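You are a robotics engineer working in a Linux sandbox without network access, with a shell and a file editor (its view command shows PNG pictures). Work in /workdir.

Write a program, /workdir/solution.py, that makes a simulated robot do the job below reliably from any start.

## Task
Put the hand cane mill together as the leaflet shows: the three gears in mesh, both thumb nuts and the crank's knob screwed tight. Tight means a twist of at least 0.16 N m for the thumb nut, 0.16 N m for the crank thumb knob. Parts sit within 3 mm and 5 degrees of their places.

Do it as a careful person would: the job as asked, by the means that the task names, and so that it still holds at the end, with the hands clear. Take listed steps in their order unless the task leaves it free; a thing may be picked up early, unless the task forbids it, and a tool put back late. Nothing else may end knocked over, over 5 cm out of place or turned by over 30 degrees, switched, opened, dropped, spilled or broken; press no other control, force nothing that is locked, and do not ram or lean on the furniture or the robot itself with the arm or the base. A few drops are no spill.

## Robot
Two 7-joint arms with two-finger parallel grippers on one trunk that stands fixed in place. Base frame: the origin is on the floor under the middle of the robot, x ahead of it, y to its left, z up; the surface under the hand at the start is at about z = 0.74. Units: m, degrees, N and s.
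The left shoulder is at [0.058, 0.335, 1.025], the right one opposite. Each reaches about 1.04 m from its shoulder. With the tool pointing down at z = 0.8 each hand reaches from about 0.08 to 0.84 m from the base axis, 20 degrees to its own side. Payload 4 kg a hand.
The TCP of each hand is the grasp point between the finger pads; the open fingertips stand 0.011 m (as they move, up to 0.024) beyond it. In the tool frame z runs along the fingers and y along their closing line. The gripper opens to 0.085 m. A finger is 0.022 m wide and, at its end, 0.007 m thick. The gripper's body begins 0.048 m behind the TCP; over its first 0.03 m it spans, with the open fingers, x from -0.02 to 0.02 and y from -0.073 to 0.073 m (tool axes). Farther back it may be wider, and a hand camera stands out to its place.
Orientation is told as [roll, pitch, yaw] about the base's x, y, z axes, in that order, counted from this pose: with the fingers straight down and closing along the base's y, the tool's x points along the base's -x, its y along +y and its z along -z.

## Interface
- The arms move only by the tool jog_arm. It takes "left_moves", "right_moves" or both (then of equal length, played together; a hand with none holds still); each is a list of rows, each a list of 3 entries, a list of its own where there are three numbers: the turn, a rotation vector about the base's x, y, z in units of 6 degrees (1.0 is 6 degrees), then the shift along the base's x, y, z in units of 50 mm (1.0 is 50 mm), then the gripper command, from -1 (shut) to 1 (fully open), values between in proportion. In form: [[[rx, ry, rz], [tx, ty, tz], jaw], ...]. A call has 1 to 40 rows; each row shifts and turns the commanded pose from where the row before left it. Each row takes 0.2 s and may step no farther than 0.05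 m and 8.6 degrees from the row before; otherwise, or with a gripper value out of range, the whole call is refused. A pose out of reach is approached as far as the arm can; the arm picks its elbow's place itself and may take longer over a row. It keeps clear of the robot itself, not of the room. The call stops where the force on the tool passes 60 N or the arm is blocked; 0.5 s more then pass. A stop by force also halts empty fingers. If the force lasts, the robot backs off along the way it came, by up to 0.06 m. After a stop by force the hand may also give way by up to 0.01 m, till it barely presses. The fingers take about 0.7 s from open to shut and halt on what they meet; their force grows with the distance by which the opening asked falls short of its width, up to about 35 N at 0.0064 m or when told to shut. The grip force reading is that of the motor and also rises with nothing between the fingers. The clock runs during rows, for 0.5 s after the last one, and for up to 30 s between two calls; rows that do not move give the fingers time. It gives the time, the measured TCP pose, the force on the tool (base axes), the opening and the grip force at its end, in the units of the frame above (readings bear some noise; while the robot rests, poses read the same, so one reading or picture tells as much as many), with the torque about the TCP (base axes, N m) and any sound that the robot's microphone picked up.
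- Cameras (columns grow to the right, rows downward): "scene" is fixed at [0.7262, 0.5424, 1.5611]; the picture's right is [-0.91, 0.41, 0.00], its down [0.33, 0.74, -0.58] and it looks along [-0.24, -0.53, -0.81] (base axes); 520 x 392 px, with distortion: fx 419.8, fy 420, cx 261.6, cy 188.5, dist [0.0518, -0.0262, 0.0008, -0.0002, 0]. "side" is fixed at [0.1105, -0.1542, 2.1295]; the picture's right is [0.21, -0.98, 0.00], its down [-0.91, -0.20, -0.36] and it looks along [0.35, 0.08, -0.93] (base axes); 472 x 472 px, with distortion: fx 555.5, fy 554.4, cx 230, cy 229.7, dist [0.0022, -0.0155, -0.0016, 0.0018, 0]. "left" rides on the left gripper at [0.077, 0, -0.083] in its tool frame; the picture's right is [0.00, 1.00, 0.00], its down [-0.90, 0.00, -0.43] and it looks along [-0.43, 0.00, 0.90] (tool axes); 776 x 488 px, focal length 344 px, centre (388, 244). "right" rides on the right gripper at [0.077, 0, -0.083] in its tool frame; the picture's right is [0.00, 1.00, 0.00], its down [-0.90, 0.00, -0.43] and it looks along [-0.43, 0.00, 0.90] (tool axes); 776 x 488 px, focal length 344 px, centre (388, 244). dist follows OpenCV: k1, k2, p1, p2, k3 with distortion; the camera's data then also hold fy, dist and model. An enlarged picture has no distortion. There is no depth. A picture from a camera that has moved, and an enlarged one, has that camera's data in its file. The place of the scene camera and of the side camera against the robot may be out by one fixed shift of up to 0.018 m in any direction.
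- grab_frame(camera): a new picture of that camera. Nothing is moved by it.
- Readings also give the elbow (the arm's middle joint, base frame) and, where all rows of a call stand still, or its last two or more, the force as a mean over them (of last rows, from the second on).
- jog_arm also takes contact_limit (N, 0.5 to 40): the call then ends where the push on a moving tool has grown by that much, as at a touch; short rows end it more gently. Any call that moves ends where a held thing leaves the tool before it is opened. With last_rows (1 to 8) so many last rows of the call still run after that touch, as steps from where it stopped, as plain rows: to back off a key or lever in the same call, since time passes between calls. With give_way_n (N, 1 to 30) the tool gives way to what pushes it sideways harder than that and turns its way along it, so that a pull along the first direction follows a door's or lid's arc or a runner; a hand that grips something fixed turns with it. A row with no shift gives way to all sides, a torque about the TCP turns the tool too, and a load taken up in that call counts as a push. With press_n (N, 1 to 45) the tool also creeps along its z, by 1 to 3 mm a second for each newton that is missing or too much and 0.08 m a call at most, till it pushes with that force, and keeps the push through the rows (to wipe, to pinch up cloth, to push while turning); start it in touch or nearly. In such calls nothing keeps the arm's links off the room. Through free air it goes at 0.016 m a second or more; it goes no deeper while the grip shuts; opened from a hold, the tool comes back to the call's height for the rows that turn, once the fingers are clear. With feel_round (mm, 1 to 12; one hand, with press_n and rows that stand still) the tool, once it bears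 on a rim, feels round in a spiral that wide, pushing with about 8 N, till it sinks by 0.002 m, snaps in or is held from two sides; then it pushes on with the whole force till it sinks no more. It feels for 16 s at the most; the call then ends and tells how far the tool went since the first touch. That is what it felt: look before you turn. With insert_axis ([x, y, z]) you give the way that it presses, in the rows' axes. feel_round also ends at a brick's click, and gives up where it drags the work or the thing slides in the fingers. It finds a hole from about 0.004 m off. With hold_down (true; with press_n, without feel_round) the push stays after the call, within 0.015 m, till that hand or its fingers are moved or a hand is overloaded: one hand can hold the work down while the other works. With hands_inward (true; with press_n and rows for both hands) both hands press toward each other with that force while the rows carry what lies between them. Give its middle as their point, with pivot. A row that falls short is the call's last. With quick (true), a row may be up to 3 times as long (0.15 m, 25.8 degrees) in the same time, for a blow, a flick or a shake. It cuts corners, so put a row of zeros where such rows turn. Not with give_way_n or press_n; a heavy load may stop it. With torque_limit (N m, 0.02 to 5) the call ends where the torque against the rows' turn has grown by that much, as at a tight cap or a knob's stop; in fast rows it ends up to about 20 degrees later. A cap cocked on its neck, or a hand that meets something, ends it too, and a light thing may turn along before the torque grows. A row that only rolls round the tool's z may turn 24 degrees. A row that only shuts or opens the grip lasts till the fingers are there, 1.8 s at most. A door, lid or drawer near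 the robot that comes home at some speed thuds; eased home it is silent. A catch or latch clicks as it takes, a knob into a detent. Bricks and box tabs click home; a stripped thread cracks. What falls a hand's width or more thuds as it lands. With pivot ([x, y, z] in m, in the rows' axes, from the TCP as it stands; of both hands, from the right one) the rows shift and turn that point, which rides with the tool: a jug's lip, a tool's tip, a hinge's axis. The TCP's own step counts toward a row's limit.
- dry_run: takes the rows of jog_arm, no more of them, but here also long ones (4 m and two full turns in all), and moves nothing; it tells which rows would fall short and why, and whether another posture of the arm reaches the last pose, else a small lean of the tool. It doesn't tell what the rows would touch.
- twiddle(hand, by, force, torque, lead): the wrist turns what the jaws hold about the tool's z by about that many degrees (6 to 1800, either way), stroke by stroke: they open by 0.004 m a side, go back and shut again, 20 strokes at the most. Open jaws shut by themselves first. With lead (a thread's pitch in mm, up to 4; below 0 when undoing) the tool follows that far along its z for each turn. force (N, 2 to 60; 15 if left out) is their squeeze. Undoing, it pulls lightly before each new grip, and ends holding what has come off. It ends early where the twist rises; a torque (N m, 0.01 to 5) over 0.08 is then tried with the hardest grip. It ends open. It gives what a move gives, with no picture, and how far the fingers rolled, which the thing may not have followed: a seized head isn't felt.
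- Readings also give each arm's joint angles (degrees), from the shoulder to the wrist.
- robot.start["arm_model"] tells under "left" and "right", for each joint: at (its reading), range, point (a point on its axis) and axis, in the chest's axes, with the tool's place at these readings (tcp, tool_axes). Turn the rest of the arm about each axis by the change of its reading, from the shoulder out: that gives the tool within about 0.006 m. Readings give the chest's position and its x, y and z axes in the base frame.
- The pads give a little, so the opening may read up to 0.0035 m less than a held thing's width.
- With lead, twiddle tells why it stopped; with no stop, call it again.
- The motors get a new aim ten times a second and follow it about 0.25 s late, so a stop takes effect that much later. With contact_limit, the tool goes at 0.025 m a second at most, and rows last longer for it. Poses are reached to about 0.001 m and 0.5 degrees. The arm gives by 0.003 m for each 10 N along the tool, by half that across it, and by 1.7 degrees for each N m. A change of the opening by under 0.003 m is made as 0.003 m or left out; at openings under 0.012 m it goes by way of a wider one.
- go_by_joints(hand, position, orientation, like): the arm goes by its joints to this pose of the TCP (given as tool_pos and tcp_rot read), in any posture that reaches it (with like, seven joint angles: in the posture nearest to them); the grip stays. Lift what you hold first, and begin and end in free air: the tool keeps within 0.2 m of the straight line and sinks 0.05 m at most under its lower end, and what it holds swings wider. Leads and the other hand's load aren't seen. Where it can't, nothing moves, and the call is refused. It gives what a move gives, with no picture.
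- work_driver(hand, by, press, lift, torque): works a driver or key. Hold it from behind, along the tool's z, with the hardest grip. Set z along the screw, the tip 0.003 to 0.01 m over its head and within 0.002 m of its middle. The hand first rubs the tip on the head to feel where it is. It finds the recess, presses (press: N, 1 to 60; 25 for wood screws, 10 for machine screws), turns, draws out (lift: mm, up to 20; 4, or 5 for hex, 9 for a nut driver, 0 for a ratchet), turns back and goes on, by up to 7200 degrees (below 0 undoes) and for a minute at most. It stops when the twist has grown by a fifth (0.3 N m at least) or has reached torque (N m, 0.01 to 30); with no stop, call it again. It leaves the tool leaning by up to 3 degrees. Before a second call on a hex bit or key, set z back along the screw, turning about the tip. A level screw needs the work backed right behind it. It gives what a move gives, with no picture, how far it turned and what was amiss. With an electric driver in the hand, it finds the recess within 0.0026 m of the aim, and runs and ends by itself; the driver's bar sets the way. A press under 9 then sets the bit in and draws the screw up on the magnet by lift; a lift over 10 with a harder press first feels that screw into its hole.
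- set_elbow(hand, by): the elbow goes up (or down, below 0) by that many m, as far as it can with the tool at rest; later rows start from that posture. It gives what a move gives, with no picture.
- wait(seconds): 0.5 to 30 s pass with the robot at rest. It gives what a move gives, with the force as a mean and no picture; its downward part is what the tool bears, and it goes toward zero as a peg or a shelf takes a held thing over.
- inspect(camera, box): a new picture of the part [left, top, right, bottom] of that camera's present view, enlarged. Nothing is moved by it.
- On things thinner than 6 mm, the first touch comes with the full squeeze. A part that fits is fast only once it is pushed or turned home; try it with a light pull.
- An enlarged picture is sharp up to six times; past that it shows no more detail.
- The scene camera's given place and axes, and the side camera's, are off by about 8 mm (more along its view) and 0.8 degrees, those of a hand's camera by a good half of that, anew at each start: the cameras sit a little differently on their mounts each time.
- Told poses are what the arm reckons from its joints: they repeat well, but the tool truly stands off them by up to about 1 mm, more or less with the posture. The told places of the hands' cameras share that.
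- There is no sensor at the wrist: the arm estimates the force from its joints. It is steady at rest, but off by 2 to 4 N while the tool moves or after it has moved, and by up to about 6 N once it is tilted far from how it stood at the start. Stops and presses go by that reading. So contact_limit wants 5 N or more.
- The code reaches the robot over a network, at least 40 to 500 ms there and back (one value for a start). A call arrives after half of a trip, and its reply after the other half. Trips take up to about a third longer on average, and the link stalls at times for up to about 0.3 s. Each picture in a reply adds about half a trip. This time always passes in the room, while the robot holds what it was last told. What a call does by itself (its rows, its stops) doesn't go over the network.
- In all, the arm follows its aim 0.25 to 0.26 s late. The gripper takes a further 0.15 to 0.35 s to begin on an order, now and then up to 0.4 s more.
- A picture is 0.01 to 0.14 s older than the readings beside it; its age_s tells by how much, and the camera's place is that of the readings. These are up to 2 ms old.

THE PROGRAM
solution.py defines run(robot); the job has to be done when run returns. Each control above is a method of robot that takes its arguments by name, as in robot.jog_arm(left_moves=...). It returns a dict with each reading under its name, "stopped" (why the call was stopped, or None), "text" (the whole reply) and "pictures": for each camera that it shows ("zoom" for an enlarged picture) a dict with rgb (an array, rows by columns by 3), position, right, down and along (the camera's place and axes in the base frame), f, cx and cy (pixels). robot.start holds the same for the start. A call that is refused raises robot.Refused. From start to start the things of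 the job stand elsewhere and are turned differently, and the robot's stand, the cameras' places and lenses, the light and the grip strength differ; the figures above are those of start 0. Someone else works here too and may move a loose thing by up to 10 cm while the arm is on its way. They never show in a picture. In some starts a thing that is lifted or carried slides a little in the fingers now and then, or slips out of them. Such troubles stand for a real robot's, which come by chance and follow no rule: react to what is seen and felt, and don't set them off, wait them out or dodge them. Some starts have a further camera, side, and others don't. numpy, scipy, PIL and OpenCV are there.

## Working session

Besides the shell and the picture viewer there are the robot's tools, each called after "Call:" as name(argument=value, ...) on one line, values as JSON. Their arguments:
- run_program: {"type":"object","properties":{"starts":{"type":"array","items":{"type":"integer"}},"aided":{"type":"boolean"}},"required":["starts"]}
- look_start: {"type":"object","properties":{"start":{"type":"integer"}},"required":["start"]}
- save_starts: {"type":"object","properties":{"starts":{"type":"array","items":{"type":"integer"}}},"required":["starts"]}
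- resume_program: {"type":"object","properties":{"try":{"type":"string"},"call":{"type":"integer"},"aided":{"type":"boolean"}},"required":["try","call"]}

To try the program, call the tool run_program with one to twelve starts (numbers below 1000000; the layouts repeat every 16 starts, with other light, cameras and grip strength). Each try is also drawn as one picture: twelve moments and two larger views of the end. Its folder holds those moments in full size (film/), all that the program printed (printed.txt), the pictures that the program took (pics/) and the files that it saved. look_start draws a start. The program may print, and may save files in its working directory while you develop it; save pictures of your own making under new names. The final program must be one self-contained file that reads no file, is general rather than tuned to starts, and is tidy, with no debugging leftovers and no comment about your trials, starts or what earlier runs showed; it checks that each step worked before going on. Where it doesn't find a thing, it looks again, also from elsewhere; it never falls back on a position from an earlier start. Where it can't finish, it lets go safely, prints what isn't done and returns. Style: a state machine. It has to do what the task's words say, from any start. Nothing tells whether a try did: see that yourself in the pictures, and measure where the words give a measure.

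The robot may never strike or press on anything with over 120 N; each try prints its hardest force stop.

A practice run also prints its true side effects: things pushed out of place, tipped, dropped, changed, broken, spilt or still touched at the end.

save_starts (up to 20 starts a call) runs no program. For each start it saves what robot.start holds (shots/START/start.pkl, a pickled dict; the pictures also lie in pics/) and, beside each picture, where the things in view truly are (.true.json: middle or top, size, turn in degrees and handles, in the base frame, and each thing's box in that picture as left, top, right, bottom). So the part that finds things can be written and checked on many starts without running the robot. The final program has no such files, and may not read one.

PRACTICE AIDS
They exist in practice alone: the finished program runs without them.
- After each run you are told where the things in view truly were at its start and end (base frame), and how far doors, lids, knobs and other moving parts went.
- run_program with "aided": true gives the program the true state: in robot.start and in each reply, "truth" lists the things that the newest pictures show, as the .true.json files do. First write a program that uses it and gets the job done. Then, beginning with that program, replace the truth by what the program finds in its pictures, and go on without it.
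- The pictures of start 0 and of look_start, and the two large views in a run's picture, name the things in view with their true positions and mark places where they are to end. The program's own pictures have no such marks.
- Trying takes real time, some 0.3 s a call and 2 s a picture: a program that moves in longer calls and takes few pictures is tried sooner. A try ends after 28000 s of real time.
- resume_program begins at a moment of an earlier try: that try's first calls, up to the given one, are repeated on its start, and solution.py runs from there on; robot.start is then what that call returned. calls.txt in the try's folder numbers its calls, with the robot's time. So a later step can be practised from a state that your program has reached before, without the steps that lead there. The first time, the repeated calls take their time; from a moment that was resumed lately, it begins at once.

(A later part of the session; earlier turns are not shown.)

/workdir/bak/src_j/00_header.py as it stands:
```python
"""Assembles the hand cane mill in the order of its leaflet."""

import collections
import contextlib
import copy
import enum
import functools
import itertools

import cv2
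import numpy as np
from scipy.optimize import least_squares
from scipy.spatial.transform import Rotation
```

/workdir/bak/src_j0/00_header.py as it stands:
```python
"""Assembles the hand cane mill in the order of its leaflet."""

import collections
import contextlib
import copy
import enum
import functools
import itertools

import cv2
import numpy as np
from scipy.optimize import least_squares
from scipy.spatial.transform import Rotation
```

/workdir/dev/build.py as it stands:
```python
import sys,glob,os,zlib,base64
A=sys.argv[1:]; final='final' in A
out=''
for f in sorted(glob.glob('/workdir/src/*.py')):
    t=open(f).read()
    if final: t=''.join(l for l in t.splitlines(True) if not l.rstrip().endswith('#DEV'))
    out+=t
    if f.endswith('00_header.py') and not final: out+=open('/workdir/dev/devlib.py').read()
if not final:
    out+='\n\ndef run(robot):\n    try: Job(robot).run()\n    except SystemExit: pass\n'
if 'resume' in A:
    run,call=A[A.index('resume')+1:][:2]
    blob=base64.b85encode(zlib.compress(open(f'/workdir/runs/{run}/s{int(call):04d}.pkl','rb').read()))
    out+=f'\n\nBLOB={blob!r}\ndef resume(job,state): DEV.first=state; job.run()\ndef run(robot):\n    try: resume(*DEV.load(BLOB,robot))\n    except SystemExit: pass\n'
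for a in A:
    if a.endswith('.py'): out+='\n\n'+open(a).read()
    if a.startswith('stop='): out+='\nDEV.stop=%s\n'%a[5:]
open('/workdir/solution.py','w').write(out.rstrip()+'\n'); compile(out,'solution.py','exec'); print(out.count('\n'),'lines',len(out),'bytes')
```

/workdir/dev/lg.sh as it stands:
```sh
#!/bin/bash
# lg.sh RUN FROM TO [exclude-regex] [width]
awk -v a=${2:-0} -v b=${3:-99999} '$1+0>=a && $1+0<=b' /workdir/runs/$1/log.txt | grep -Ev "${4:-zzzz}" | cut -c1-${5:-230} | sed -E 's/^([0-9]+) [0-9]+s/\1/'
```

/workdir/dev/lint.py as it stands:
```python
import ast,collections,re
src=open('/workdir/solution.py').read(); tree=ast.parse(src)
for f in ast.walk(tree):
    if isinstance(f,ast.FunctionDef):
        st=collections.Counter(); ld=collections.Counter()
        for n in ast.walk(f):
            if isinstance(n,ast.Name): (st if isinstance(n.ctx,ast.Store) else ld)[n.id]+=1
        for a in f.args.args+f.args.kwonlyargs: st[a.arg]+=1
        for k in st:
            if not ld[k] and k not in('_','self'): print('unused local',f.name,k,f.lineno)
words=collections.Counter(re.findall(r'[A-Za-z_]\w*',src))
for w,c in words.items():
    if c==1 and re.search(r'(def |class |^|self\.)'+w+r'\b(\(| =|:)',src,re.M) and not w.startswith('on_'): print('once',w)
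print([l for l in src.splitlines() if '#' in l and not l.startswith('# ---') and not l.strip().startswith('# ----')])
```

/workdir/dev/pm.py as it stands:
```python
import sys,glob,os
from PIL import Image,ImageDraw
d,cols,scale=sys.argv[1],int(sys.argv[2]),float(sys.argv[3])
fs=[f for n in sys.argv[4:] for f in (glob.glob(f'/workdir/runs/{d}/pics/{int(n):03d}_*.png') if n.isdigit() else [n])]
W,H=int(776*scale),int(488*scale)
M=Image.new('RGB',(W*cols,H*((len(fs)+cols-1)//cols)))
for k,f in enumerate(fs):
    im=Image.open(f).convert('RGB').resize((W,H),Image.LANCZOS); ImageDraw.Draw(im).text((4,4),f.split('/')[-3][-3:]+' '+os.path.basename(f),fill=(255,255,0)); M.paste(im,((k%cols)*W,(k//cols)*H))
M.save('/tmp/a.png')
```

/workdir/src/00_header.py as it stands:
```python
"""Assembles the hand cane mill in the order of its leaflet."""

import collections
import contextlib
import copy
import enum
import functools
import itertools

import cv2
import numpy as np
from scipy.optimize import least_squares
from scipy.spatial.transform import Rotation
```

Call:
run_program(starts=[192,193,194,195,196,197,198,199,200,201,202], aided=true)

```text
start 192: the program ran to its end; ended at 2017 s after 833 calls; force stops 0; side effects: none; picture: runs/032_start192/film.png
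truly, at the start (base frame, m): bronze bush middle [0.491, 0.281, 0.75], turned 171.0 degrees; long roller middle [0.831, 0.286, 0.807], turned 102.0 degrees; brass gear middle [0.446, -0.266, 0.751], turned 167.0 degrees; bronze bush middle [0.536, 0.225, 0.758], turned 165.0 degrees; short roller middle [0.722, 0.149, 0.803], turned -92.0 degrees; brass gear middle [0.413, -0.378, 0.751], turned -174.0 degrees; bronze bush middle [0.589, 0.093, 0.758], turned 178.0 degrees; short roller middle [0.73, 0.084, 0.803], turned -178.0 degrees; brass gear middle [0.563, -0.481, 0.759], turned -90.0 degrees; cane guide middle [0.668, 0.07, 0.779], turned -90.0 degrees; mill bridge middle [0.768, -0.395, 0.761], turned -90.0 degrees; spacer sleeve middle [0.779, 0.166, 0.783], turned -54.0 degrees; spacer sleeve middle [0.651, 0.131, 0.783], turned -176.0 degrees; mill crank middle [0.663, -0.349, 0.776], turned -90.0 degrees; thumb nut middle [0.526, 0.102, 0.755], turned 97.0 degrees; thumb nut middle [0.551, -0.291, 0.755], turned 53.0 degrees
truly, at the end (base frame, m): bronze bush middle [0.696, -0.129, 0.768], turned 154.0 degrees; long roller middle [0.696, -0.129, 0.829], turned 84.0 degrees; brass gear middle [0.661, -0.099, 0.863], turned -156.0 degrees; bronze bush middle [0.661, -0.099, 0.768], turned 151.0 degrees; short roller middle [0.661, -0.16, 0.817], turned -172.0 degrees; brass gear middle [0.661, -0.159, 0.863], turned -173.0 degrees; bronze bush middle [0.661, -0.16, 0.768], turned -164.0 degrees; short roller middle [0.661, -0.099, 0.817], turned -159.0 degrees; brass gear middle [0.696, -0.13, 0.863], turned -94.0 degrees; cane guide middle [0.709, -0.079, 0.801], turned -42.0 degrees; mill bridge middle [0.679, -0.129, 0.845], turned -90.0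 degrees; spacer sleeve middle [0.679, -0.048, 0.805], turned -68.0 degrees; spacer sleeve middle [0.679, -0.211, 0.805], turned -170.0 degrees; mill crank middle [0.696, -0.134, 0.902], turned -90.0 degrees; thumb nut middle [0.678, -0.211, 0.857], turned -57.0 degrees; thumb nut middle [0.678, -0.047, 0.857], turned -53.0 degrees
carry: the right arm was stopped: stopped in row 21 (right hand): the held thing left the tool; the commanded pose is now the measured one
carry: the bronze bush has shifted in the fingers
take: the right arm was stopped: stopped in row 6 (right hand): the held thing left the tool; the commanded pose is now the measured one
PUSHED 12 [0. 1. 0.] 23

start 193: the program ran to its end; ended at 2658 s after 980 calls; force stops 0; side effects: none; picture: runs/032_start193/film.png
truly, at the start (base frame, m): bronze bush middle [0.626, 0.191, 0.758], turned 8.0 degrees; long roller middle [0.888, 0.269, 0.807], turned 136.0 degrees; brass gear middle [0.433, -0.316, 0.751], turned 162.0 degrees; bronze bush middle [0.542, 0.147, 0.75], turned -164.0 degrees; short roller middle [0.722, 0.138, 0.803], turned -106.0 degrees; brass gear middle [0.605, -0.369, 0.759], turned 55.0 degrees; bronze bush middle [0.521, -0.091, 0.75], turned -15.0 degrees; short roller middle [0.84, 0.012, 0.803], turned 94.0 degrees; brass gear middle [0.676, -0.516, 0.759], turned 7.0 degrees; cane guide middle [0.718, 0.07, 0.779], turned -90.0 degrees; mill bridge middle [0.818, -0.395, 0.761], turned -90.0 degrees; spacer sleeve middle [0.738, 0.262, 0.783], turned -73.0 degrees; spacer sleeve middle [0.696, 0.248, 0.783], turned -4.0 degrees; mill crank middle [0.707, -0.329, 0.776], turned -77.0 degrees; thumb nut middle [0.445, -0.24, 0.747], turned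 63.0 degrees; thumb nut middle [0.547, 0.001, 0.749], turned -172.0 degrees
truly, at the end (base frame, m): bronze bush middle [0.711, -0.098, 0.768], turned 151.0 degrees; long roller middle [0.747, -0.13, 0.829], turned 86.0 degrees; brass gear middle [0.711, -0.16, 0.863], turned -171.0 degrees; bronze bush middle [0.711, -0.16, 0.768], turned -178.0 degrees; short roller middle [0.711, -0.16, 0.817], turned -87.0 degrees; brass gear middle [0.712, -0.098, 0.863], turned 23.0 degrees; bronze bush middle [0.747, -0.129, 0.768], turned 84.0 degrees; short roller middle [0.712, -0.098, 0.817], turned 28.0 degrees; brass gear middle [0.746, -0.13, 0.863], turned -4.0 degrees; cane guide middle [0.76, -0.079, 0.801], turned -42.0 degrees; mill bridge middle [0.729, -0.13, 0.845], turned -90.0 degrees; spacer sleeve middle [0.729, -0.048, 0.805], turned -62.0 degrees; spacer sleeve middle [0.729, -0.212, 0.805], turned 3.0 degrees; mill crank middle [0.747, -0.134, 0.902], turned -88.0 degrees; thumb nut middle [0.729, -0.212, 0.857], turned -88.0 degrees; thumb nut middle [0.729, -0.048, 0.857], turned -67.0 degrees
carry: the right arm was stopped: stopped in row 11 (right hand): the held thing left the tool; the commanded pose is now the measured one
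carry: the short roller has shifted in the fingers
PUSHED 5 [-0.  1.  0.] 18
insert: the mill bridge won't go down
carry: the mill bridge has shifted in the fingers
take: the right arm was stopped: stopped in row 6 (right hand): the held thing left the tool; the commanded pose is now the measured one
aim: the brass gear has shifted in the fingers

start 194: the program ran to its end; ended at 2020 s after 839 calls; force stops 0; side effects: none; picture: runs/032_start194/film.png
truly, at the start (base frame, m): bronze bush middle [0.442, 0.18, 0.75], turned 113.0 degrees; long roller middle [0.601, 0.083, 0.77], turned 99.0 degrees; brass gear middle [0.388, -0.333, 0.751], turned 14.0 degrees; bronze bush middle [0.357, 0.081, 0.75], turned 107.0 degrees; short roller middle [0.674, 0.198, 0.803], turned -90.0 degrees; brass gear middle [0.489, -0.451, 0.759], turned 162.0 degrees; bronze bush middle [0.488, 0.006, 0.758], turned -136.0 degrees; short roller middle [0.745, -0.234, 0.803], turned -138.0 degrees; brass gear middle [0.545, -0.546, 0.759], turned -95.0 degrees; cane guide middle [0.618, 0.02, 0.779], turned -90.0 degrees; mill bridge middle [0.718, -0.445, 0.761], turned -90.0 degrees; spacer sleeve middle [0.58, 0.207, 0.783], turned 155.0 degrees; spacer sleeve middle [0.628, 0.209, 0.783], turned -71.0 degrees; mill crank middle [0.613, -0.399, 0.776], turned -90.0 degrees; thumb nut middle [0.441, -0.111, 0.747], turned -96.0 degrees; thumb nut middle [0.438, -0.187, 0.747], turned -140.0 degrees
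truly, at the end (base frame, m): bronze bush middle [0.609, -0.149, 0.768], turned 138.0 degrees; long roller middle [0.645, -0.18, 0.829], turned -95.0 degrees; brass gear middle [0.61, -0.211, 0.863], turned 7.0 degrees; bronze bush middle [0.645, -0.179, 0.768], turned 58.0 degrees; short roller middle [0.609, -0.15, 0.817], turned -153.0 degrees; brass gear middle [0.609, -0.149, 0.863], turned 115.0 degrees; bronze bush middle [0.61, -0.211, 0.768], turned -114.0 degrees; short roller middle [0.61, -0.211, 0.817], turned -171.0 degrees; brass gear middle [0.645, -0.18, 0.863], turned -91.0 degrees; cane guide middle [0.658, -0.13, 0.801], turned 139.0 degrees; mill bridge middle [0.628, -0.18, 0.845], turned -90.0 degrees; spacer sleeve middle [0.629, -0.262, 0.805], turned 154.0 degrees; spacer sleeve middle [0.628, -0.098, 0.805], turned -85.0 degrees; mill crank middle [0.645, -0.184, 0.902], turned -90.0 degrees; thumb nut middle [0.627, -0.098, 0.857], turned 82.0 degrees; thumb nut middle [0.628, -0.262, 0.857], turned 103.0 degrees
carry: the right arm was stopped: stopped in row 8 (right hand): the held thing left the tool; the commanded pose is now the measured one
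PUSHED 9 [-1. -0.  0.] 16
carry: the right arm was stopped: stopped in row 6 (right hand): the held thing left the tool; the commanded pose is now the measured one
screw: the thumb nut is not between the fingers
check: the thumb nut is not home

start 195: the program ran to its end; ended at 1937 s after 815 calls; force stops 0; side effects: none; picture: runs/032_start195/film.png
truly, at the start (base frame, m): bronze bush middle [0.528, 0.177, 0.758], turned 101.0 degrees; long roller middle [0.85, 0.159, 0.807], turned -122.0 degrees; brass gear middle [0.43, -0.041, 0.751], turned -25.0 degrees; bronze bush middle [0.402, 0.164, 0.75], turned 120.0 degrees; short roller middle [0.686, 0.245, 0.803], turned 2.0 degrees; brass gear middle [0.544, -0.363, 0.759], turned 171.0 degrees; bronze bush middle [0.439, 0.043, 0.75], turned -139.0 degrees; short roller middle [0.679, 0.131, 0.77], turned -156.0 degrees; brass gear middle [0.535, -0.457, 0.759], turned -99.0 degrees; cane guide middle [0.618, 0.07, 0.779], turned -90.0 degrees; mill bridge middle [0.718, -0.395, 0.761], turned -90.0 degrees; spacer sleeve middle [0.761, 0.141, 0.783], turned 152.0 degrees; spacer sleeve middle [0.64, 0.159, 0.783], turned 146.0 degrees; mill crank middle [0.593, -0.271, 0.776], turned -176.0 degrees; thumb nut middle [0.548, 0.04, 0.755], turned -35.0 degrees; thumb nut middle [0.447, -0.164, 0.749], turned -150.0 degrees
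truly, at the end (base frame, m): bronze bush middle [0.643, -0.13, 0.768], turned 91.0 degrees; long roller middle [0.644, -0.13, 0.829], turned 171.0 degrees; brass gear middle [0.607, -0.16, 0.863], turned 9.0 degrees; bronze bush middle [0.606, -0.16, 0.768], turned 123.0 degrees; short roller middle [0.607, -0.16, 0.817], turned 3.0 degrees; brass gear middle [0.644, -0.13, 0.863], turned 170.0 degrees; bronze bush middle [0.608, -0.098, 0.768], turned -167.0 degrees; short roller middle [0.608, -0.098, 0.817], turned 28.0 degrees; brass gear middle [0.608, -0.098, 0.863], turned -64.0 degrees; cane guide middle [0.658, -0.081, 0.801], turned 137.0 degrees; mill bridge middle [0.625, -0.13, 0.845], turned -92.0 degrees; spacer sleeve middle [0.628, -0.048, 0.805], turned 95.0 degrees; spacer sleeve middle [0.622, -0.213, 0.805], turned 146.0 degrees; mill crank middle [0.644, -0.134, 0.902], turned -93.0 degrees; thumb nut middle [0.622, -0.212, 0.857], turned 173.0 degrees; thumb nut middle [0.628, -0.048, 0.857], turned 25.0 degrees
take: the bronze bush is not between the fingers
examine: the bronze bush is not where it was
PUSHED 13 [-1. -0.  0.] 22

start 196: the program ran to its end; ended at 1936 s after 774 calls; force stops 0; side effects: none; picture: runs/032_start196/film.png
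truly, at the start (base frame, m): bronze bush middle [0.337, 0.132, 0.75], turned 36.0 degrees; long roller middle [0.661, 0.083, 0.815], turned -108.0 degrees; brass gear middle [0.477, -0.21, 0.759], turned -15.0 degrees; bronze bush middle [0.393, 0.118, 0.75], turned -69.0 degrees; short roller middle [0.791, 0.208, 0.795], turned -32.0 degrees; brass gear middle [0.417, -0.417, 0.751], turned 158.0 degrees; bronze bush middle [0.507, -0.041, 0.758], turned 92.0 degrees; short roller middle [0.718, 0.0, 0.804], turned -90.0 degrees; brass gear middle [0.536, -0.523, 0.759], turned 155.0 degrees; cane guide middle [0.618, 0.02, 0.779], turned -90.0 degrees; mill bridge middle [0.718, -0.445, 0.761], turned -90.0 degrees; spacer sleeve middle [0.601, 0.184, 0.783], turned 77.0 degrees; spacer sleeve middle [0.582, 0.105, 0.783], turned 57.0 degrees; mill crank middle [0.586, -0.394, 0.776], turned -16.0 degrees; thumb nut middle [0.374, -0.068, 0.747], turned -178.0 degrees; thumb nut middle [0.495, 0.032, 0.755], turned -11.0 degrees
truly, at the end (base frame, m): bronze bush middle [0.611, -0.21, 0.768], turned 19.0 degrees; long roller middle [0.646, -0.179, 0.829], turned -95.0 degrees; brass gear middle [0.646, -0.179, 0.863], turned -3.0 degrees; bronze bush middle [0.611, -0.148, 0.768], turned -104.0 degrees; short roller middle [0.611, -0.148, 0.817], turned -63.0 degrees; brass gear middle [0.611, -0.21, 0.863], turned -169.0 degrees; bronze bush middle [0.647, -0.179, 0.768], turned 94.0 degrees; short roller middle [0.611, -0.21, 0.817], turned -85.0 degrees; brass gear middle [0.611, -0.148, 0.863], turned 114.0 degrees; cane guide middle [0.659, -0.129, 0.801], turned 140.0 degrees; mill bridge middle [0.629, -0.18, 0.845], turned -90.0 degrees; spacer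 sleeve middle [0.629, -0.098, 0.805], turned 62.0 degrees; spacer sleeve middle [0.628, -0.262, 0.805], turned 5.0 degrees; mill crank middle [0.646, -0.183, 0.902], turned -90.0 degrees; thumb nut middle [0.628, -0.098, 0.857], turned 19.0 degrees; thumb nut middle [0.628, -0.262, 0.857], turned -164.0 degrees
carry: the right arm was stopped: stopped in row 6 (right hand): the held thing left the tool; the commanded pose is now the measured one

start 197: the program ran to its end; ended at 1900 s after 801 calls; force stops 0; side effects: none; picture: runs/032_start197/film.png
truly, at the start (base frame, m): bronze bush middle [0.412, 0.169, 0.75], turned 175.0 degrees; long roller middle [0.788, 0.082, 0.807], turned -28.0 degrees; brass gear middle [0.394, -0.051, 0.751], turned 168.0 degrees; bronze bush middle [0.479, 0.1, 0.758], turned 167.0 degrees; short roller middle [0.65, 0.238, 0.795], turned 20.0 degrees; brass gear middle [0.489, -0.455, 0.759], turned -57.0 degrees; bronze bush middle [0.424, -0.195, 0.75], turned 62.0 degrees; short roller middle [0.745, -0.25, 0.803], turned 49.0 degrees; brass gear middle [0.541, -0.553, 0.759], turned 16.0 degrees; cane guide middle [0.618, 0.02, 0.779], turned -90.0 degrees; mill bridge middle [0.718, -0.445, 0.761], turned -90.0 degrees; spacer sleeve middle [0.774, 0.143, 0.783], turned -155.0 degrees; spacer sleeve middle [0.709, 0.194, 0.783], turned 177.0 degrees; mill crank middle [0.613, -0.399, 0.776], turned -90.0 degrees; thumb nut middle [0.533, -0.008, 0.755], turned 30.0 degrees; thumb nut middle [0.388, 0.011, 0.747], turned -88.0 degrees
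truly, at the end (base frame, m): bronze bush middle [0.637, -0.18, 0.768], turned -86.0 degrees; long roller middle [0.637, -0.18, 0.829], turned -96.0 degrees; brass gear middle [0.6, -0.21, 0.863], turned 99.0 degrees; bronze bush middle [0.601, -0.21, 0.768], turned 165.0 degrees; short roller middle [0.602, -0.149, 0.817], turned 21.0 degrees; brass gear middle [0.637, -0.18, 0.863], turned -98.0 degrees; bronze bush middle [0.601, -0.149, 0.768], turned 50.0 degrees; short roller middle [0.601, -0.21, 0.817], turned 8.0 degrees; brass gear middle [0.601, -0.149, 0.863], turned 26.0 degrees; cane guide middle [0.648, -0.132, 0.801], turned 139.0 degrees; mill bridge middle [0.619, -0.18, 0.845], turned -90.0 degrees; spacer sleeve middle [0.619, -0.098, 0.805], turned -179.0 degrees; spacer sleeve middle [0.618, -0.262, 0.805], turned -132.0 degrees; mill crank middle [0.637, -0.184, 0.902], turned -90.0 degrees; thumb nut middle [0.618, -0.262, 0.857], turned -116.0 degrees; thumb nut middle [0.619, -0.098, 0.857], turned 124.0 degrees
PUSHED 5 [-1. -0.  0.] 19
aim: the mill doesn't show where it was
aim: the mill doesn't show where it was

start 198: the program ran to its end; ended at 2085 s after 814 calls; force stops 0; side effects: none; picture: runs/032_start198/film.png
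truly, at the start (base frame, m): bronze bush middle [0.369, 0.107, 0.75], turned -141.0 degrees; long roller middle [0.759, 0.239, 0.807], turned -100.0 degrees; brass gear middle [0.451, -0.359, 0.757], turned 24.0 degrees; bronze bush middle [0.484, 0.116, 0.758], turned -177.0 degrees; short roller middle [0.591, 0.11, 0.803], turned 142.0 degrees; brass gear middle [0.513, -0.443, 0.759], turned -90.0 degrees; bronze bush middle [0.396, 0.023, 0.75], turned 35.0 degrees; short roller middle [0.751, 0.037, 0.803], turned -101.0 degrees; brass gear middle [0.539, -0.554, 0.759], turned -119.0 degrees; cane guide middle [0.618, 0.02, 0.779], turned -90.0 degrees; mill bridge middle [0.718, -0.445, 0.761], turned -90.0 degrees; spacer sleeve middle [0.726, 0.12, 0.783], turned -106.0 degrees; spacer sleeve middle [0.649, 0.216, 0.783], turned 65.0 degrees; mill crank middle [0.613, -0.399, 0.776], turned -90.0 degrees; thumb nut middle [0.424, -0.134, 0.747], turned -77.0 degrees; thumb nut middle [0.661, 0.057, 0.755], turned 171.0 degrees
truly, at the end (base frame, m): bronze bush middle [0.611, -0.148, 0.768], turned -165.0 degrees; long roller middle [0.647, -0.179, 0.829], turned -94.0 degrees; brass gear middle [0.611, -0.21, 0.863], turned 7.0 degrees; bronze bush middle [0.611, -0.21, 0.768], turned -177.0 degrees; short roller middle [0.611, -0.211, 0.817], turned 98.0 degrees; brass gear middle [0.648, -0.179, 0.863], turned -92.0 degrees; bronze bush middle [0.647, -0.179, 0.768], turned 36.0 degrees; short roller middle [0.612, -0.148, 0.817], turned -153.0 degrees; brass gear middle [0.612, -0.148, 0.863], turned -157.0 degrees; cane guide middle [0.659, -0.129, 0.801], turned 140.0 degrees; mill bridge middle [0.629, -0.179, 0.845], turned -90.0 degrees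; spacer sleeve middle [0.629, -0.098, 0.805], turned -124.0 degrees; spacer sleeve middle [0.629, -0.261, 0.805], turned 83.0 degrees; mill crank middle [0.647, -0.183, 0.902], turned -88.0 degrees; thumb nut middle [0.629, -0.261, 0.857], turned 121.0 degrees; thumb nut middle [0.629, -0.097, 0.857], turned 42.0 degrees
take: the left arm was stopped: stopped in row 6 (left hand): the held thing left the tool; the commanded pose is now the measured one
carry: the long roller has shifted in the fingers
carry: the right arm was stopped: stopped in row 14 (right hand): the held thing left the tool; the commanded pose is now the measured one

start 199: the program ran to its end; ended at 1979 s after 839 calls; force stops 0; side effects: none; picture: runs/032_start199/film.png
truly, at the start (base frame, m): bronze bush middle [0.476, 0.082, 0.758], turned 33.0 degrees; long roller middle [0.67, 0.137, 0.807], turned 121.0 degrees; brass gear middle [0.438, -0.404, 0.755], turned 140.0 degrees; bronze bush middle [0.503, -0.011, 0.758], turned 87.0 degrees; short roller middle [0.742, 0.201, 0.762], turned 180.0 degrees; brass gear middle [0.56, -0.627, 0.759], turned 40.0 degrees; bronze bush middle [0.474, -0.061, 0.758], turned -133.0 degrees; short roller middle [0.745, -0.07, 0.803], turned -165.0 degrees; brass gear middle [0.373, -0.545, 0.751], turned -74.0 degrees; cane guide middle [0.618, -0.08, 0.779], turned -90.0 degrees; mill bridge middle [0.718, -0.545, 0.761], turned -90.0 degrees; spacer sleeve middle [0.7, 0.006, 0.783], turned 126.0 degrees; spacer sleeve middle [0.635, -0.033, 0.783], turned -79.0 degrees; mill crank middle [0.613, -0.499, 0.776], turned -90.0 degrees; thumb nut middle [0.468, -0.282, 0.755], turned -14.0 degrees; thumb nut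 middle [0.394, -0.168, 0.747], turned 82.0 degrees
truly, at the end (base frame, m): bronze bush middle [0.591, -0.252, 0.768], turned 7.0 degrees; long roller middle [0.63, -0.279, 0.829], turned 91.0 degrees; brass gear middle [0.597, -0.314, 0.863], turned -166.0 degrees; bronze bush middle [0.63, -0.279, 0.768], turned 99.0 degrees; short roller middle [0.591, -0.253, 0.817], turned 118.0 degrees; brass gear middle [0.63, -0.279, 0.863], turned 90.0 degrees; bronze bush middle [0.598, -0.314, 0.768], turned 173.0 degrees; short roller middle [0.597, -0.314, 0.817], turned -171.0 degrees; brass gear middle [0.591, -0.253, 0.863], turned -58.0 degrees; cane guide middle [0.637, -0.23, 0.801], turned 145.0 degrees; mill bridge middle [0.612, -0.281, 0.845], turned -84.0 degrees; spacer sleeve middle [0.603, -0.2, 0.805], turned 157.0 degrees; spacer sleeve middle [0.621, -0.364, 0.805], turned -123.0 degrees; mill crank middle [0.631, -0.283, 0.902], turned -84.0 degrees; thumb nut middle [0.62, -0.363, 0.857], turned -162.0 degrees; thumb nut middle [0.603, -0.2, 0.857], turned -81.0 degrees
take: the bronze bush is not between the fingers
examine: the bronze bush is not where it was
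carry: the mill bridge has shifted in the fingers
PUSHED 10 [-1. -0.  0.] 26
aim: the mill doesn't show where it was
aim: the mill doesn't show where it was

start 200: the program ran to its end; ended at 1887 s after 727 calls; force stops 0; side effects: none; picture: runs/032_start200/film.png
truly, at the start (base frame, m): bronze bush middle [0.44, 0.079, 0.75], turned 84.0 degrees; long roller middle [0.686, 0.106, 0.815], turned 35.0 degrees; brass gear middle [0.421, -0.339, 0.751], turned -21.0 degrees; bronze bush middle [0.389, 0.084, 0.75], turned 70.0 degrees; short roller middle [0.606, 0.24, 0.795], turned -11.0 degrees; brass gear middle [0.549, -0.494, 0.759], turned 27.0 degrees; bronze bush middle [0.542, 0.026, 0.758], turned 89.0 degrees; short roller middle [0.681, -0.008, 0.803], turned -5.0 degrees; brass gear middle [0.377, -0.428, 0.751], turned -157.0 degrees; cane guide middle [0.618, 0.02, 0.779], turned -90.0 degrees; mill bridge middle [0.718, -0.445, 0.761], turned -90.0 degrees; spacer sleeve middle [0.797, 0.117, 0.775], turned 172.0 degrees; spacer sleeve middle [0.582, 0.119, 0.783], turned -11.0 degrees; mill crank middle [0.613, -0.399, 0.776], turned -90.0 degrees; thumb nut middle [0.47, -0.045, 0.755], turned 167.0 degrees; thumb nut middle [0.424, -0.099, 0.747], turned 111.0 degrees
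truly, at the end (base frame, m): bronze bush middle [0.611, -0.148, 0.768], turned 63.0 degrees; long roller middle [0.646, -0.18, 0.829], turned -6.0 degrees; brass gear middle [0.611, -0.148, 0.863], turned -67.0 degrees; bronze bush middle [0.646, -0.179, 0.768], turned 42.0 degrees; short roller middle [0.611, -0.148, 0.817], turned -63.0 degrees; brass gear middle [0.646, -0.18, 0.863], turned -1.0 degrees; bronze bush middle [0.61, -0.21, 0.768], turned 29.0 degrees; short roller middle [0.611, -0.21, 0.817], turned 3.0 degrees; brass gear middle [0.611, -0.21, 0.863], turned -174.0 degrees; cane guide middle [0.659, -0.129, 0.801], turned 138.0 degrees; mill bridge middle [0.629, -0.179, 0.845], turned -90.0 degrees; spacer sleeve middle [0.628, -0.098, 0.805], turned 145.0 degrees; spacer sleeve middle [0.629, -0.262, 0.805], turned -4.0 degrees; mill crank middle [0.646, -0.184, 0.902], turned -90.0 degrees; thumb nut middle [0.629, -0.261, 0.857], turned 15.0 degrees; thumb nut middle [0.628, -0.097, 0.857], turned -28.0 degrees
PUSHED 3 [-0.  1.  0.] 23

start 201: the program ran to its end; ended at 2058 s after 806 calls; force stops 0; side effects: none; picture: runs/032_start201/film.png
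truly, at the start (base frame, m): bronze bush middle [0.534, 0.086, 0.758], turned -1.0 degrees; long roller middle [0.794, 0.207, 0.807], turned 34.0 degrees; brass gear middle [0.445, -0.229, 0.756], turned -114.0 degrees; bronze bush middle [0.468, 0.131, 0.758], turned 50.0 degrees; short roller middle [0.583, 0.299, 0.762], turned -179.0 degrees; brass gear middle [0.443, -0.424, 0.756], turned -11.0 degrees; bronze bush middle [0.495, -0.013, 0.758], turned 78.0 degrees; short roller middle [0.666, -0.013, 0.803], turned 111.0 degrees; brass gear middle [0.513, -0.531, 0.759], turned -90.0 degrees; cane guide middle [0.618, 0.02, 0.779], turned -90.0 degrees; mill bridge middle [0.718, -0.445, 0.761], turned -90.0 degrees; spacer sleeve middle [0.642, 0.239, 0.775], turned -148.0 degrees; spacer sleeve middle [0.768, 0.116, 0.783], turned -166.0 degrees; mill crank middle [0.613, -0.399, 0.776], turned -90.0 degrees; thumb nut middle [0.439, -0.008, 0.747], turned -59.0 degrees; thumb nut middle [0.452, -0.089, 0.752], turned 131.0 degrees
truly, at the end (base frame, m): bronze bush middle [0.632, -0.183, 0.768], turned -8.0 degrees; long roller middle [0.633, -0.183, 0.829], turned 78.0 degrees; brass gear middle [0.6, -0.148, 0.863], turned -71.0 degrees; bronze bush middle [0.6, -0.148, 0.768], turned 10.0 degrees; short roller middle [0.6, -0.148, 0.817], turned 21.0 degrees; brass gear middle [0.594, -0.21, 0.863], turned 1.0 degrees; bronze bush middle [0.594, -0.21, 0.768], turned 71.0 degrees; short roller middle [0.594, -0.21, 0.817], turned 87.0 degrees; brass gear middle [0.632, -0.183, 0.863], turned -98.0 degrees; cane guide middle [0.648, -0.137, 0.801], turned 133.0 degrees; mill bridge middle [0.615, -0.182, 0.845], turned -96.0 degrees; spacer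 sleeve middle [0.606, -0.263, 0.805], turned -148.0 degrees; spacer sleeve middle [0.623, -0.1, 0.805], turned 160.0 degrees; mill crank middle [0.632, -0.187, 0.902], turned -96.0 degrees; thumb nut middle [0.606, -0.263, 0.857], turned 171.0 degrees; thumb nut middle [0.622, -0.1, 0.857], turned 151.0 degrees
PUSHED 12 [-1.  0.  0.] 28
aim: the mill doesn't show where it was
aim: the mill doesn't show where it was

start 202: the program ran to its end; ended at 1837 s after 756 calls; force stops 0; side effects: none; picture: runs/032_start202/film.png
truly, at the start (base frame, m): bronze bush middle [0.361, 0.166, 0.75], turned -10.0 degrees; long roller middle [0.698, 0.29, 0.807], turned -46.0 degrees; brass gear middle [0.518, -0.057, 0.759], turned 38.0 degrees; bronze bush middle [0.595, 0.149, 0.758], turned -177.0 degrees; short roller middle [0.806, 0.216, 0.77], turned -22.0 degrees; brass gear middle [0.443, -0.388, 0.751], turned -58.0 degrees; bronze bush middle [0.436, 0.009, 0.75], turned -19.0 degrees; short roller middle [0.795, -0.028, 0.803], turned -156.0 degrees; brass gear middle [0.622, -0.445, 0.759], turned -125.0 degrees; cane guide middle [0.668, 0.07, 0.779], turned -90.0 degrees; mill bridge middle [0.768, -0.395, 0.761], turned -90.0 degrees; spacer sleeve middle [0.653, 0.134, 0.783], turned 106.0 degrees; spacer sleeve middle [0.847, 0.172, 0.775], turned -95.0 degrees; mill crank middle [0.643, -0.355, 0.776], turned -169.0 degrees; thumb nut middle [0.493, -0.225, 0.747], turned -51.0 degrees; thumb nut middle [0.71, 0.112, 0.755], turned -100.0 degrees
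truly, at the end (base frame, m): bronze bush middle [0.661, -0.098, 0.768], turned -43.0 degrees; long roller middle [0.697, -0.129, 0.829], turned -96.0 degrees; brass gear middle [0.662, -0.098, 0.863], turned 25.0 degrees; bronze bush middle [0.697, -0.129, 0.768], turned -178.0 degrees; short roller middle [0.661, -0.098, 0.817], turned 27.0 degrees; brass gear middle [0.661, -0.159, 0.863], turned -82.0 degrees; bronze bush middle [0.661, -0.16, 0.768], turned -14.0 degrees; short roller middle [0.661, -0.159, 0.817], turned -172.0 degrees; brass gear middle [0.697, -0.129, 0.863], turned 175.0 degrees; cane guide middle [0.71, -0.079, 0.801], turned -41.0 degrees; mill bridge middle [0.679, -0.129, 0.845], turned -90.0 degrees; spacer sleeve middle [0.679, -0.212, 0.805], turned 85.0 degrees; spacer sleeve middle [0.679, -0.047, 0.805], turned -111.0 degrees; mill crank middle [0.697, -0.133, 0.902], turned -90.0 degrees; thumb nut middle [0.679, -0.211, 0.857], turned -154.0 degrees; thumb nut middle [0.679, -0.047, 0.857], turned 132.0 degrees
PUSHED 1 [-0.  1.  0.] 18
```

```bash
cd /workdir; ls runs | grep 032; grep -h "PUSHED\|relocated\|TROUBLE" runs/032_start*/log.txt | cut -c1-150 | head -70
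```

```text
032_start192
032_start193
032_start194
032_start195
032_start196
032_start197
032_start198
032_start199
032_start200
032_start201
032_start202
106 208s TROUBLE the right arm was stopped: stopped in row 21 (right hand): the held thing left the tool; the commanded pose is now the measured one
279 520s TROUBLE the bronze bush has shifted in the fingers
490 869s TROUBLE the right arm was stopped: stopped in row 6 (right hand): the held thing left the tool; the commanded pose is now the measured one
638 1494s PUSHED [0.00 1.00 0.00] 22.90 None [-5.40 -22.30 4.80]
185 372s TROUBLE the right arm was stopped: stopped in row 11 (right hand): the held thing left the tool; the commanded pose is now the measured one
344 765s TROUBLE the short roller has shifted in the fingers
364 805s PUSHED [-0.00 1.00 0.00] 18.07 None [-3.80 -17.00 3.90]
541 1187s TROUBLE the mill bridge won't go down
547 1194s TROUBLE the mill bridge has shifted in the fingers
562 1224s relocated 0.56 [0.91 0.02 -0.01] -0.09
721 1922s TROUBLE the right arm was stopped: stopped in row 6 (right hand): the held thing left the tool; the commanded pose is now the measured one
830 2182s TROUBLE the brass gear has shifted in the fingers
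181 320s TROUBLE the right arm was stopped: stopped in row 8 (right hand): the held thing left the tool; the commanded pose is now the measured one
452 823s PUSHED [-1.00 -0.00 0.00] 15.84 None [30.50 5.60 -4.60]
511 910s TROUBLE the right arm was stopped: stopped in row 6 (right hand): the held thing left the tool; the commanded pose is now the measured one
617 1443s TROUBLE the thumb nut is not between the fingers
622 1449s TROUBLE the thumb nut is not home
177 306s TROUBLE the bronze bush is not between the fingers
190 323s TROUBLE the bronze bush is not where it was
650 1474s PUSHED [-1.00 -0.00 0.00] 21.91 None [28.40 -1.40 -4.10]
329 603s TROUBLE the right arm was stopped: stopped in row 6 (right hand): the held thing left the tool; the commanded pose is now the measured one
305 566s PUSHED [-1.00 -0.00 0.00] 19.14 None [25.30 1.00 -1.50]
331 606s TROUBLE the mill doesn't show where it was
337 611s TROUBLE the mill doesn't show where it was
353 637s relocated 0.46 [-9.41 -0.33 0.03] -0.18
299 588s TROUBLE the left arm was stopped: stopped in row 6 (left hand): the held thing left the tool; the commanded pose is now the measured one
364 700s TROUBLE the long roller has shifted in the fingers
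605 1507s TROUBLE the right arm was stopped: stopped in row 14 (right hand): the held thing left the tool; the commanded pose is now the measured one
139 249s TROUBLE the bronze bush is not between the fingers
196 339s TROUBLE the bronze bush is not where it was
501 851s TROUBLE the mill bridge has shifted in the fingers
519 883s PUSHED [-1.00 -0.00 0.00] 25.70 None [9.10 3.70 -0.40]
543 915s TROUBLE the mill doesn't show where it was
549 921s TROUBLE the mill doesn't show where it was
564 946s relocated 0.51 [-16.22 -2.00 -0.05] 5.88
208 399s PUSHED [-0.00 1.00 0.00] 22.82 None [-3.60 -24.80 2.20]
578 1457s PUSHED [-1.00 0.00 0.00] 28.37 None [16.80 -7.60 -1.50]
602 1495s TROUBLE the mill doesn't show where it was
608 1502s TROUBLE the mill doesn't show where it was
623 1529s relocated 0.48 [-13.82 -1.28 -0.01] -5.90
128 231s PUSHED [-0.00 1.00 0.00] 17.96 None [-6.20 -19.80 3.00]
```

```bash
cd /workdir; python3 dev/pm.py x 4 0.45 $(for d in runs/032_start*; do ls /workdir/$d/pics/*zoom.png | sort -V | tail -1; done)
```

```text
(no output)
```

View /tmp/a.png

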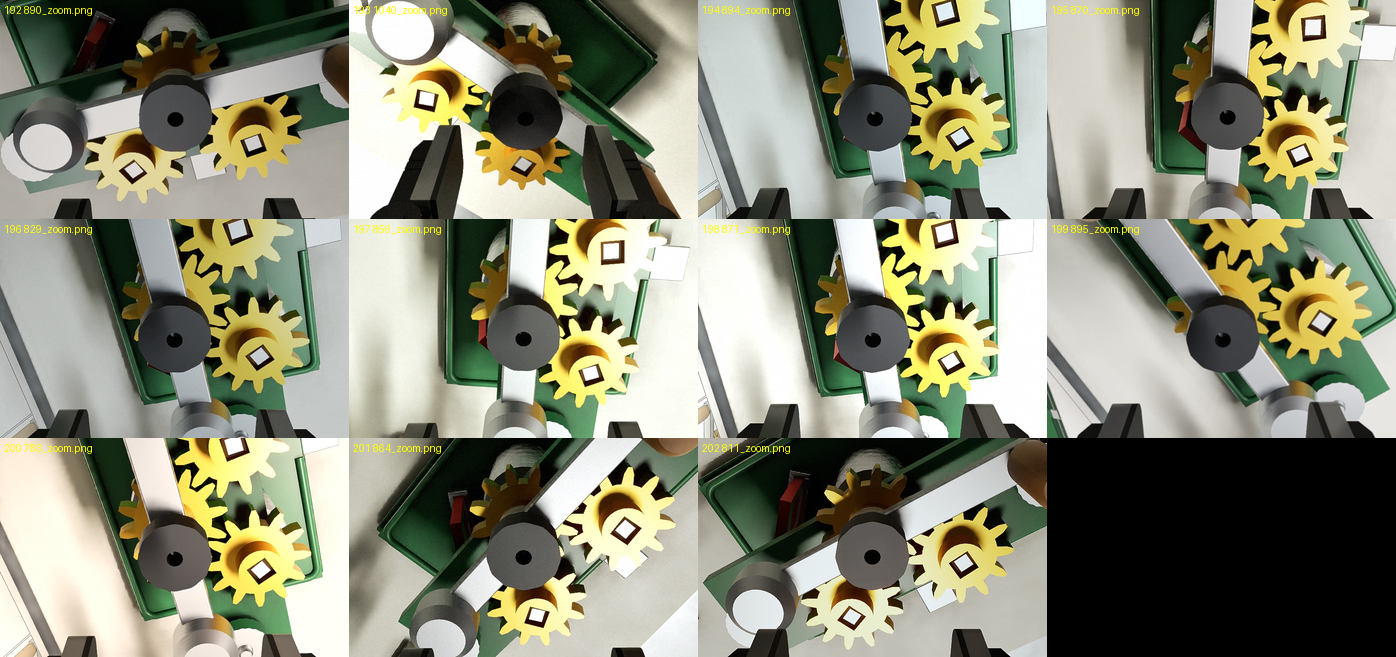

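```bash
cd /workdir; for d in runs/032_start*; do echo $d $(stat -c %y $d/solution.py | cut -c12-19) $(stat -c %y $d/log.txt | cut -c12-19) $(stat -c %y $d/film.png | cut -c12-19) $(grep -o "cpu [0-9]*" $d/log.txt | tail -1); done; for d in runs/030_start14[45]; do echo $d $(stat -c %y $d/solution.py $d/film.png| cut -c1-19); done
```

```text
runs/032_start192 03:30:23 04:46:55 00:00:00 cpu 200
runs/032_start193 03:30:23 05:07:53 00:00:00 cpu 363
runs/032_start194 03:30:42 04:46:24 00:00:00 cpu 253
runs/032_start195 03:29:38 04:48:05 00:00:00 cpu 206
runs/032_start196 03:30:58 04:45:06 00:00:00 cpu 183
runs/032_start197 03:30:58 04:46:49 00:00:00 cpu 249
runs/032_start198 03:30:13 04:51:03 00:00:00 cpu 204
runs/032_start199 03:29:45 04:46:40 00:00:00 cpu 243
runs/032_start200 03:29:45 04:42:10 00:00:00 cpu 179
runs/032_start201 03:30:23 04:52:28 00:00:00 cpu 272
runs/032_start202 03:29:44 04:42:29 00:00:00 cpu 193
runs/030_start144 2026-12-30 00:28:53 1970-01-01 00:00:00
runs/030_start145 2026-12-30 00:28:35 1970-01-01 00:00:00
```

```bash
cd /workdir; for d in runs/032_start*; do echo "$d guide: $(awk '/== CHECK cane guide/{f=1} /== CHOOSE/{f=0} f&&/sitting/{printf "%s/%s ",$4,$12}' $d/log.txt) | minmill $(grep ' mill 0' $d/log.txt | awk '{print $4}' | sort -n | head -4 | tr '\n' ' ') | minsit $(grep ' sitting ' $d/log.txt | awk '{print $4}' | sort -n | head -3 | tr '\n' ' ')"; done; dev/lg.sh 032_start194 590 660 'parked|text|search' 150; dev/lg.sh 032_start193 525 585 'parked|text|search|held' 150
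```

```text
runs/032_start192 guide: 0.88/0.88 0.76/0.76 0.00/0.00 0.75/0.75  | minmill 0.41 0.43 0.45 0.47  | minsit 0.00 0.43 0.58 
runs/032_start193 guide: 0.90/0.90 0.81/0.81 0.00/0.00 0.72/0.72  | minmill 0.39 0.39 0.45 0.45  | minsit 0.00 0.23 0.29 
runs/032_start194 guide: 0.72/0.72 0.81/0.81 0.82/0.82 0.78/0.78  | minmill 0.44 0.47 0.51 0.51  | minsit 0.58 0.61 0.64 
runs/032_start195 guide: 0.84/0.85 0.75/0.75 0.00/0.00 0.77/0.78  | minmill 0.25 0.27 0.33 0.35  | minsit 0.00 0.50 0.59 
runs/032_start196 guide: 0.75/0.75 0.83/0.83 0.00/0.00 0.78/0.78  | minmill 0.37 0.49 0.49 0.55  | minsit 0.00 0.60 0.64 
runs/032_start197 guide: 0.76/0.76 0.77/0.77 0.00/0.00 0.30/0.33  | minmill 0.11 0.12 0.42 0.44  | minsit 0.00 0.30 0.42 
runs/032_start198 guide: 0.64/0.64 0.82/0.82 0.00/0.00 0.78/0.78  | minmill 0.41 0.41 0.49 0.51  | minsit 0.00 0.49 0.61 
runs/032_start199 guide: 0.78/0.78 0.74/0.74 0.75/0.75 0.72/0.72  | minmill 0.07 0.08 0.40 0.46  | minsit 0.50 0.58 0.59 
runs/032_start200 guide: 0.59/0.60 0.81/0.81 0.00/0.00 0.79/0.79  | minmill 0.43 0.47 0.48 0.51  | minsit 0.00 0.59 0.60 
runs/032_start201 guide: 0.57/0.57 0.78/0.78 0.00/0.00 0.74/0.74  | minmill 0.08 0.09 0.45 0.46  | minsit 0.00 0.36 0.54 
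runs/032_start202 guide: 0.83/0.83 0.79/0.79 0.00/0.00 0.78/0.78  | minmill 0.51 0.52 0.54 0.55  | minsit 0.00 0.57 0.64 
591 shut 30.00 [32.60] [-0.49 -0.01 -0.02] [1.00 0.00 1.40]
593    held 0 ratings [0.75 0.72 0.71 0.24 0.25 0.24 0.22 0.22 0.05 0.05 0.66 0.67 0.67 0.66] best 0.77 181 [-0.25 0.14 0.49] [-0.15 -0.00 -0.02
593 == CARRY thumb nut cpu 224
593 placing 0.73 0.00
596    held 0 ratings [0.73 0.70 0.05 0.24 0.25 0.23 0.23 0.23 0.01 -0.00 0.65 0.65 0.65 0.65] best 0.78 180 [-0.35 0.15 -0.02] [-0.01 -0.24 -0.
596 == AIM thumb nut cpu 224
597 mill 0.57 [-0.39 -0.18 -0.11]
599    held 0 ratings [0.74 0.71 0.14 0.26 0.25 0.25 0.23 0.23 0.08 -0.01 0.66 0.66 0.67 0.66] best 0.76 181 [0.15 -0.03 -0.05] [0.02 0.13 -0.00
599 == INSERT thumb nut cpu 225
601 down left 8.11 xy [-0.04 -0.10] force [0.80 1.90 2.10]
601 == SCREW thumb nut cpu 225
605 anew 0.41 30.00 [-0.26 0.54 8.11] [1.20 0.00 2.80]
609 anew 0.22 30.00 [-0.09 0.76 7.41] [0.10 1.40 1.70]
613 anew 0.32 30.00 [-0.73 0.24 5.81] [-0.40 0.00 1.20]
617 anew 0.32 7.50 [2.93 1.04 7.81] [2.30 -0.30 2.10]
617 TROUBLE the thumb nut is not between the fingers
617 == RECOVER thumb nut cpu 225
621 == CHECK thumb nut cpu 225
622 sitting 0.87 172 [-0.23 0.05 0.78] yaw -147.07 higher 0.90 [0.18 0.16 1.83]
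622 TROUBLE the thumb nut is not home
622 == RECOVER thumb nut cpu 225
624 == CHOOSE  cpu 225
624 plan thumb nut right cost 1.34 width 30 40 lean 0.33 at [627.17 -97.71 857.68] tilt 0.33
624 == TAKE thumb nut cpu 226
628 refit 0.90 [-0.39 -0.25 0.05] [0.09 0.01 -3.62]
631 shut 29.30 [32.70] [0.28 -0.25 0.08] [0.80 -1.10 1.60]
631 == SCREW thumb nut cpu 226
635 anew 0.22 28.90 [0.13 0.11 0.82] [-0.50 1.90 3.20]
642 == RELEASE thumb nut cpu 226
644 == CHECK thumb nut cpu 226
645 sitting 0.78 171 [-0.24 -0.09 1.08] yaw -153.76 higher 0.79 [-0.22 -0.43 1.91]
645 == CHOOSE  cpu 226
645 plan brass gear right cost 0.96 width 22 32 lean 0.08 at [544.64 -545.77 759.21] tilt 0.08
645 == EXAMINE brass gear cpu 226
654    identify b 0.80 683 t0 | b 0.80 683 t0 | b 0.74 612 t0 | b 0.26 63 t0 | b 0.20 4 t180 | b 0.18 -18 t180 | b 0.18 -28 t8
654    squares brass gear [0.90 0.10 0.09]
654 examined brass gear 0.80 [-0.03 -0.13 -0.35] tilt 0.17
654 plan brass gear right cost 0.99 width 22 32 lean 0.17 at [544.61 -545.89 758.85] tilt 0.17
654 == TAKE brass gear cpu 228
658 refit 0.81 [-0.28 0.06 -0.53] [0.05 0.01 0.01]
527 shut 58.70 [38.30] [0.08 0.09 0.03] [-2.00 -1.40 4.80]
529 == CARRY mill bridge cpu 256
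529 placing 24.17 6.00
532 == AIM mill bridge cpu 256
533 mill 0.47 [0.28 1.01 0.97]
535 == INSERT mill bridge cpu 257
537 down left 43.17 xy [0.63 0.29] force [-0.20 -0.80 0.30]
539 down left 42.70 xy [2.91 -1.85] force [-1.90 0.40 -1.40]
541 down left 39.26 xy [8.85 0.55] force [-1.20 -0.50 1.60]
541 TROUBLE the mill bridge won't go down
541 == RECOVER mill bridge cpu 257
544 == CARRY mill bridge cpu 257
544 placing 24.17 6.00
547 TROUBLE the mill bridge has shifted in the fingers
547 == RECOVER mill bridge cpu 258
550 == RELOCATE mill bridge cpu 258
562 relocated 0.56 [0.91 0.02 -0.01] -0.09
562 == CARRY mill bridge cpu 264
562 placing 58.23 6.00
567 == AIM mill bridge cpu 265
568 mill 0.86 [-0.57 -0.00 0.04]
570 == INSERT mill bridge cpu 265
572 down left 6.02 xy [0.62 -0.19] force [-0.80 0.20 -2.00]
572 == RELEASE mill bridge cpu 265
574 == CHECK mill bridge cpu 265
575 sitting 0.60 367 [0.03 -0.10 -0.40] yaw -0.17 higher 0.60 [0.01 -0.09 -0.27]
575 == CHOOSE  cpu 266
575 plan thumb nut right cost 8.90 width 30 40 lean 0.12 at [444.99 -240.22 745.94] tilt 0.12
575 == EXAMINE thumb nut cpu 266
584    identify t 0.70 184 t0 | t 0.70 182 t0 | t 0.69 180 t0 | t 0.65 165 t0 | t 0.41 99 t180 | t 0.15 -16 t33 | t 0.11 -30 t31
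584 examined thumb nut 0.70 [-0.03 0.14 0.95] tilt 0.04
584 plan thumb nut right cost 8.84 width 30 40 lean 0.04 at [444.97 -240.07 746.90] tilt 0.04
584 == TAKE thumb nut cpu 267
```

```bash
cd /workdir; python3 dev/build.py final; python3 dev/lint.py | cut -c1-200 | tail -6; awk 'length>120' solution.py; grep -c DEV solution.py; python3 -c "import solution; print('ok')"; cp solution.py bak/solution_k.py; cp -r src bak/src_k
```

```text
2898 lines 132389 bytes
once __getitem__
once __matmul__
once __call__
["# seat: the part's place on the base; entry: how far above it (mm) the part first meets the mill;", '# period: the turn about its axis after which the seat is the same (0 where any turn will do).']
0
ok
```

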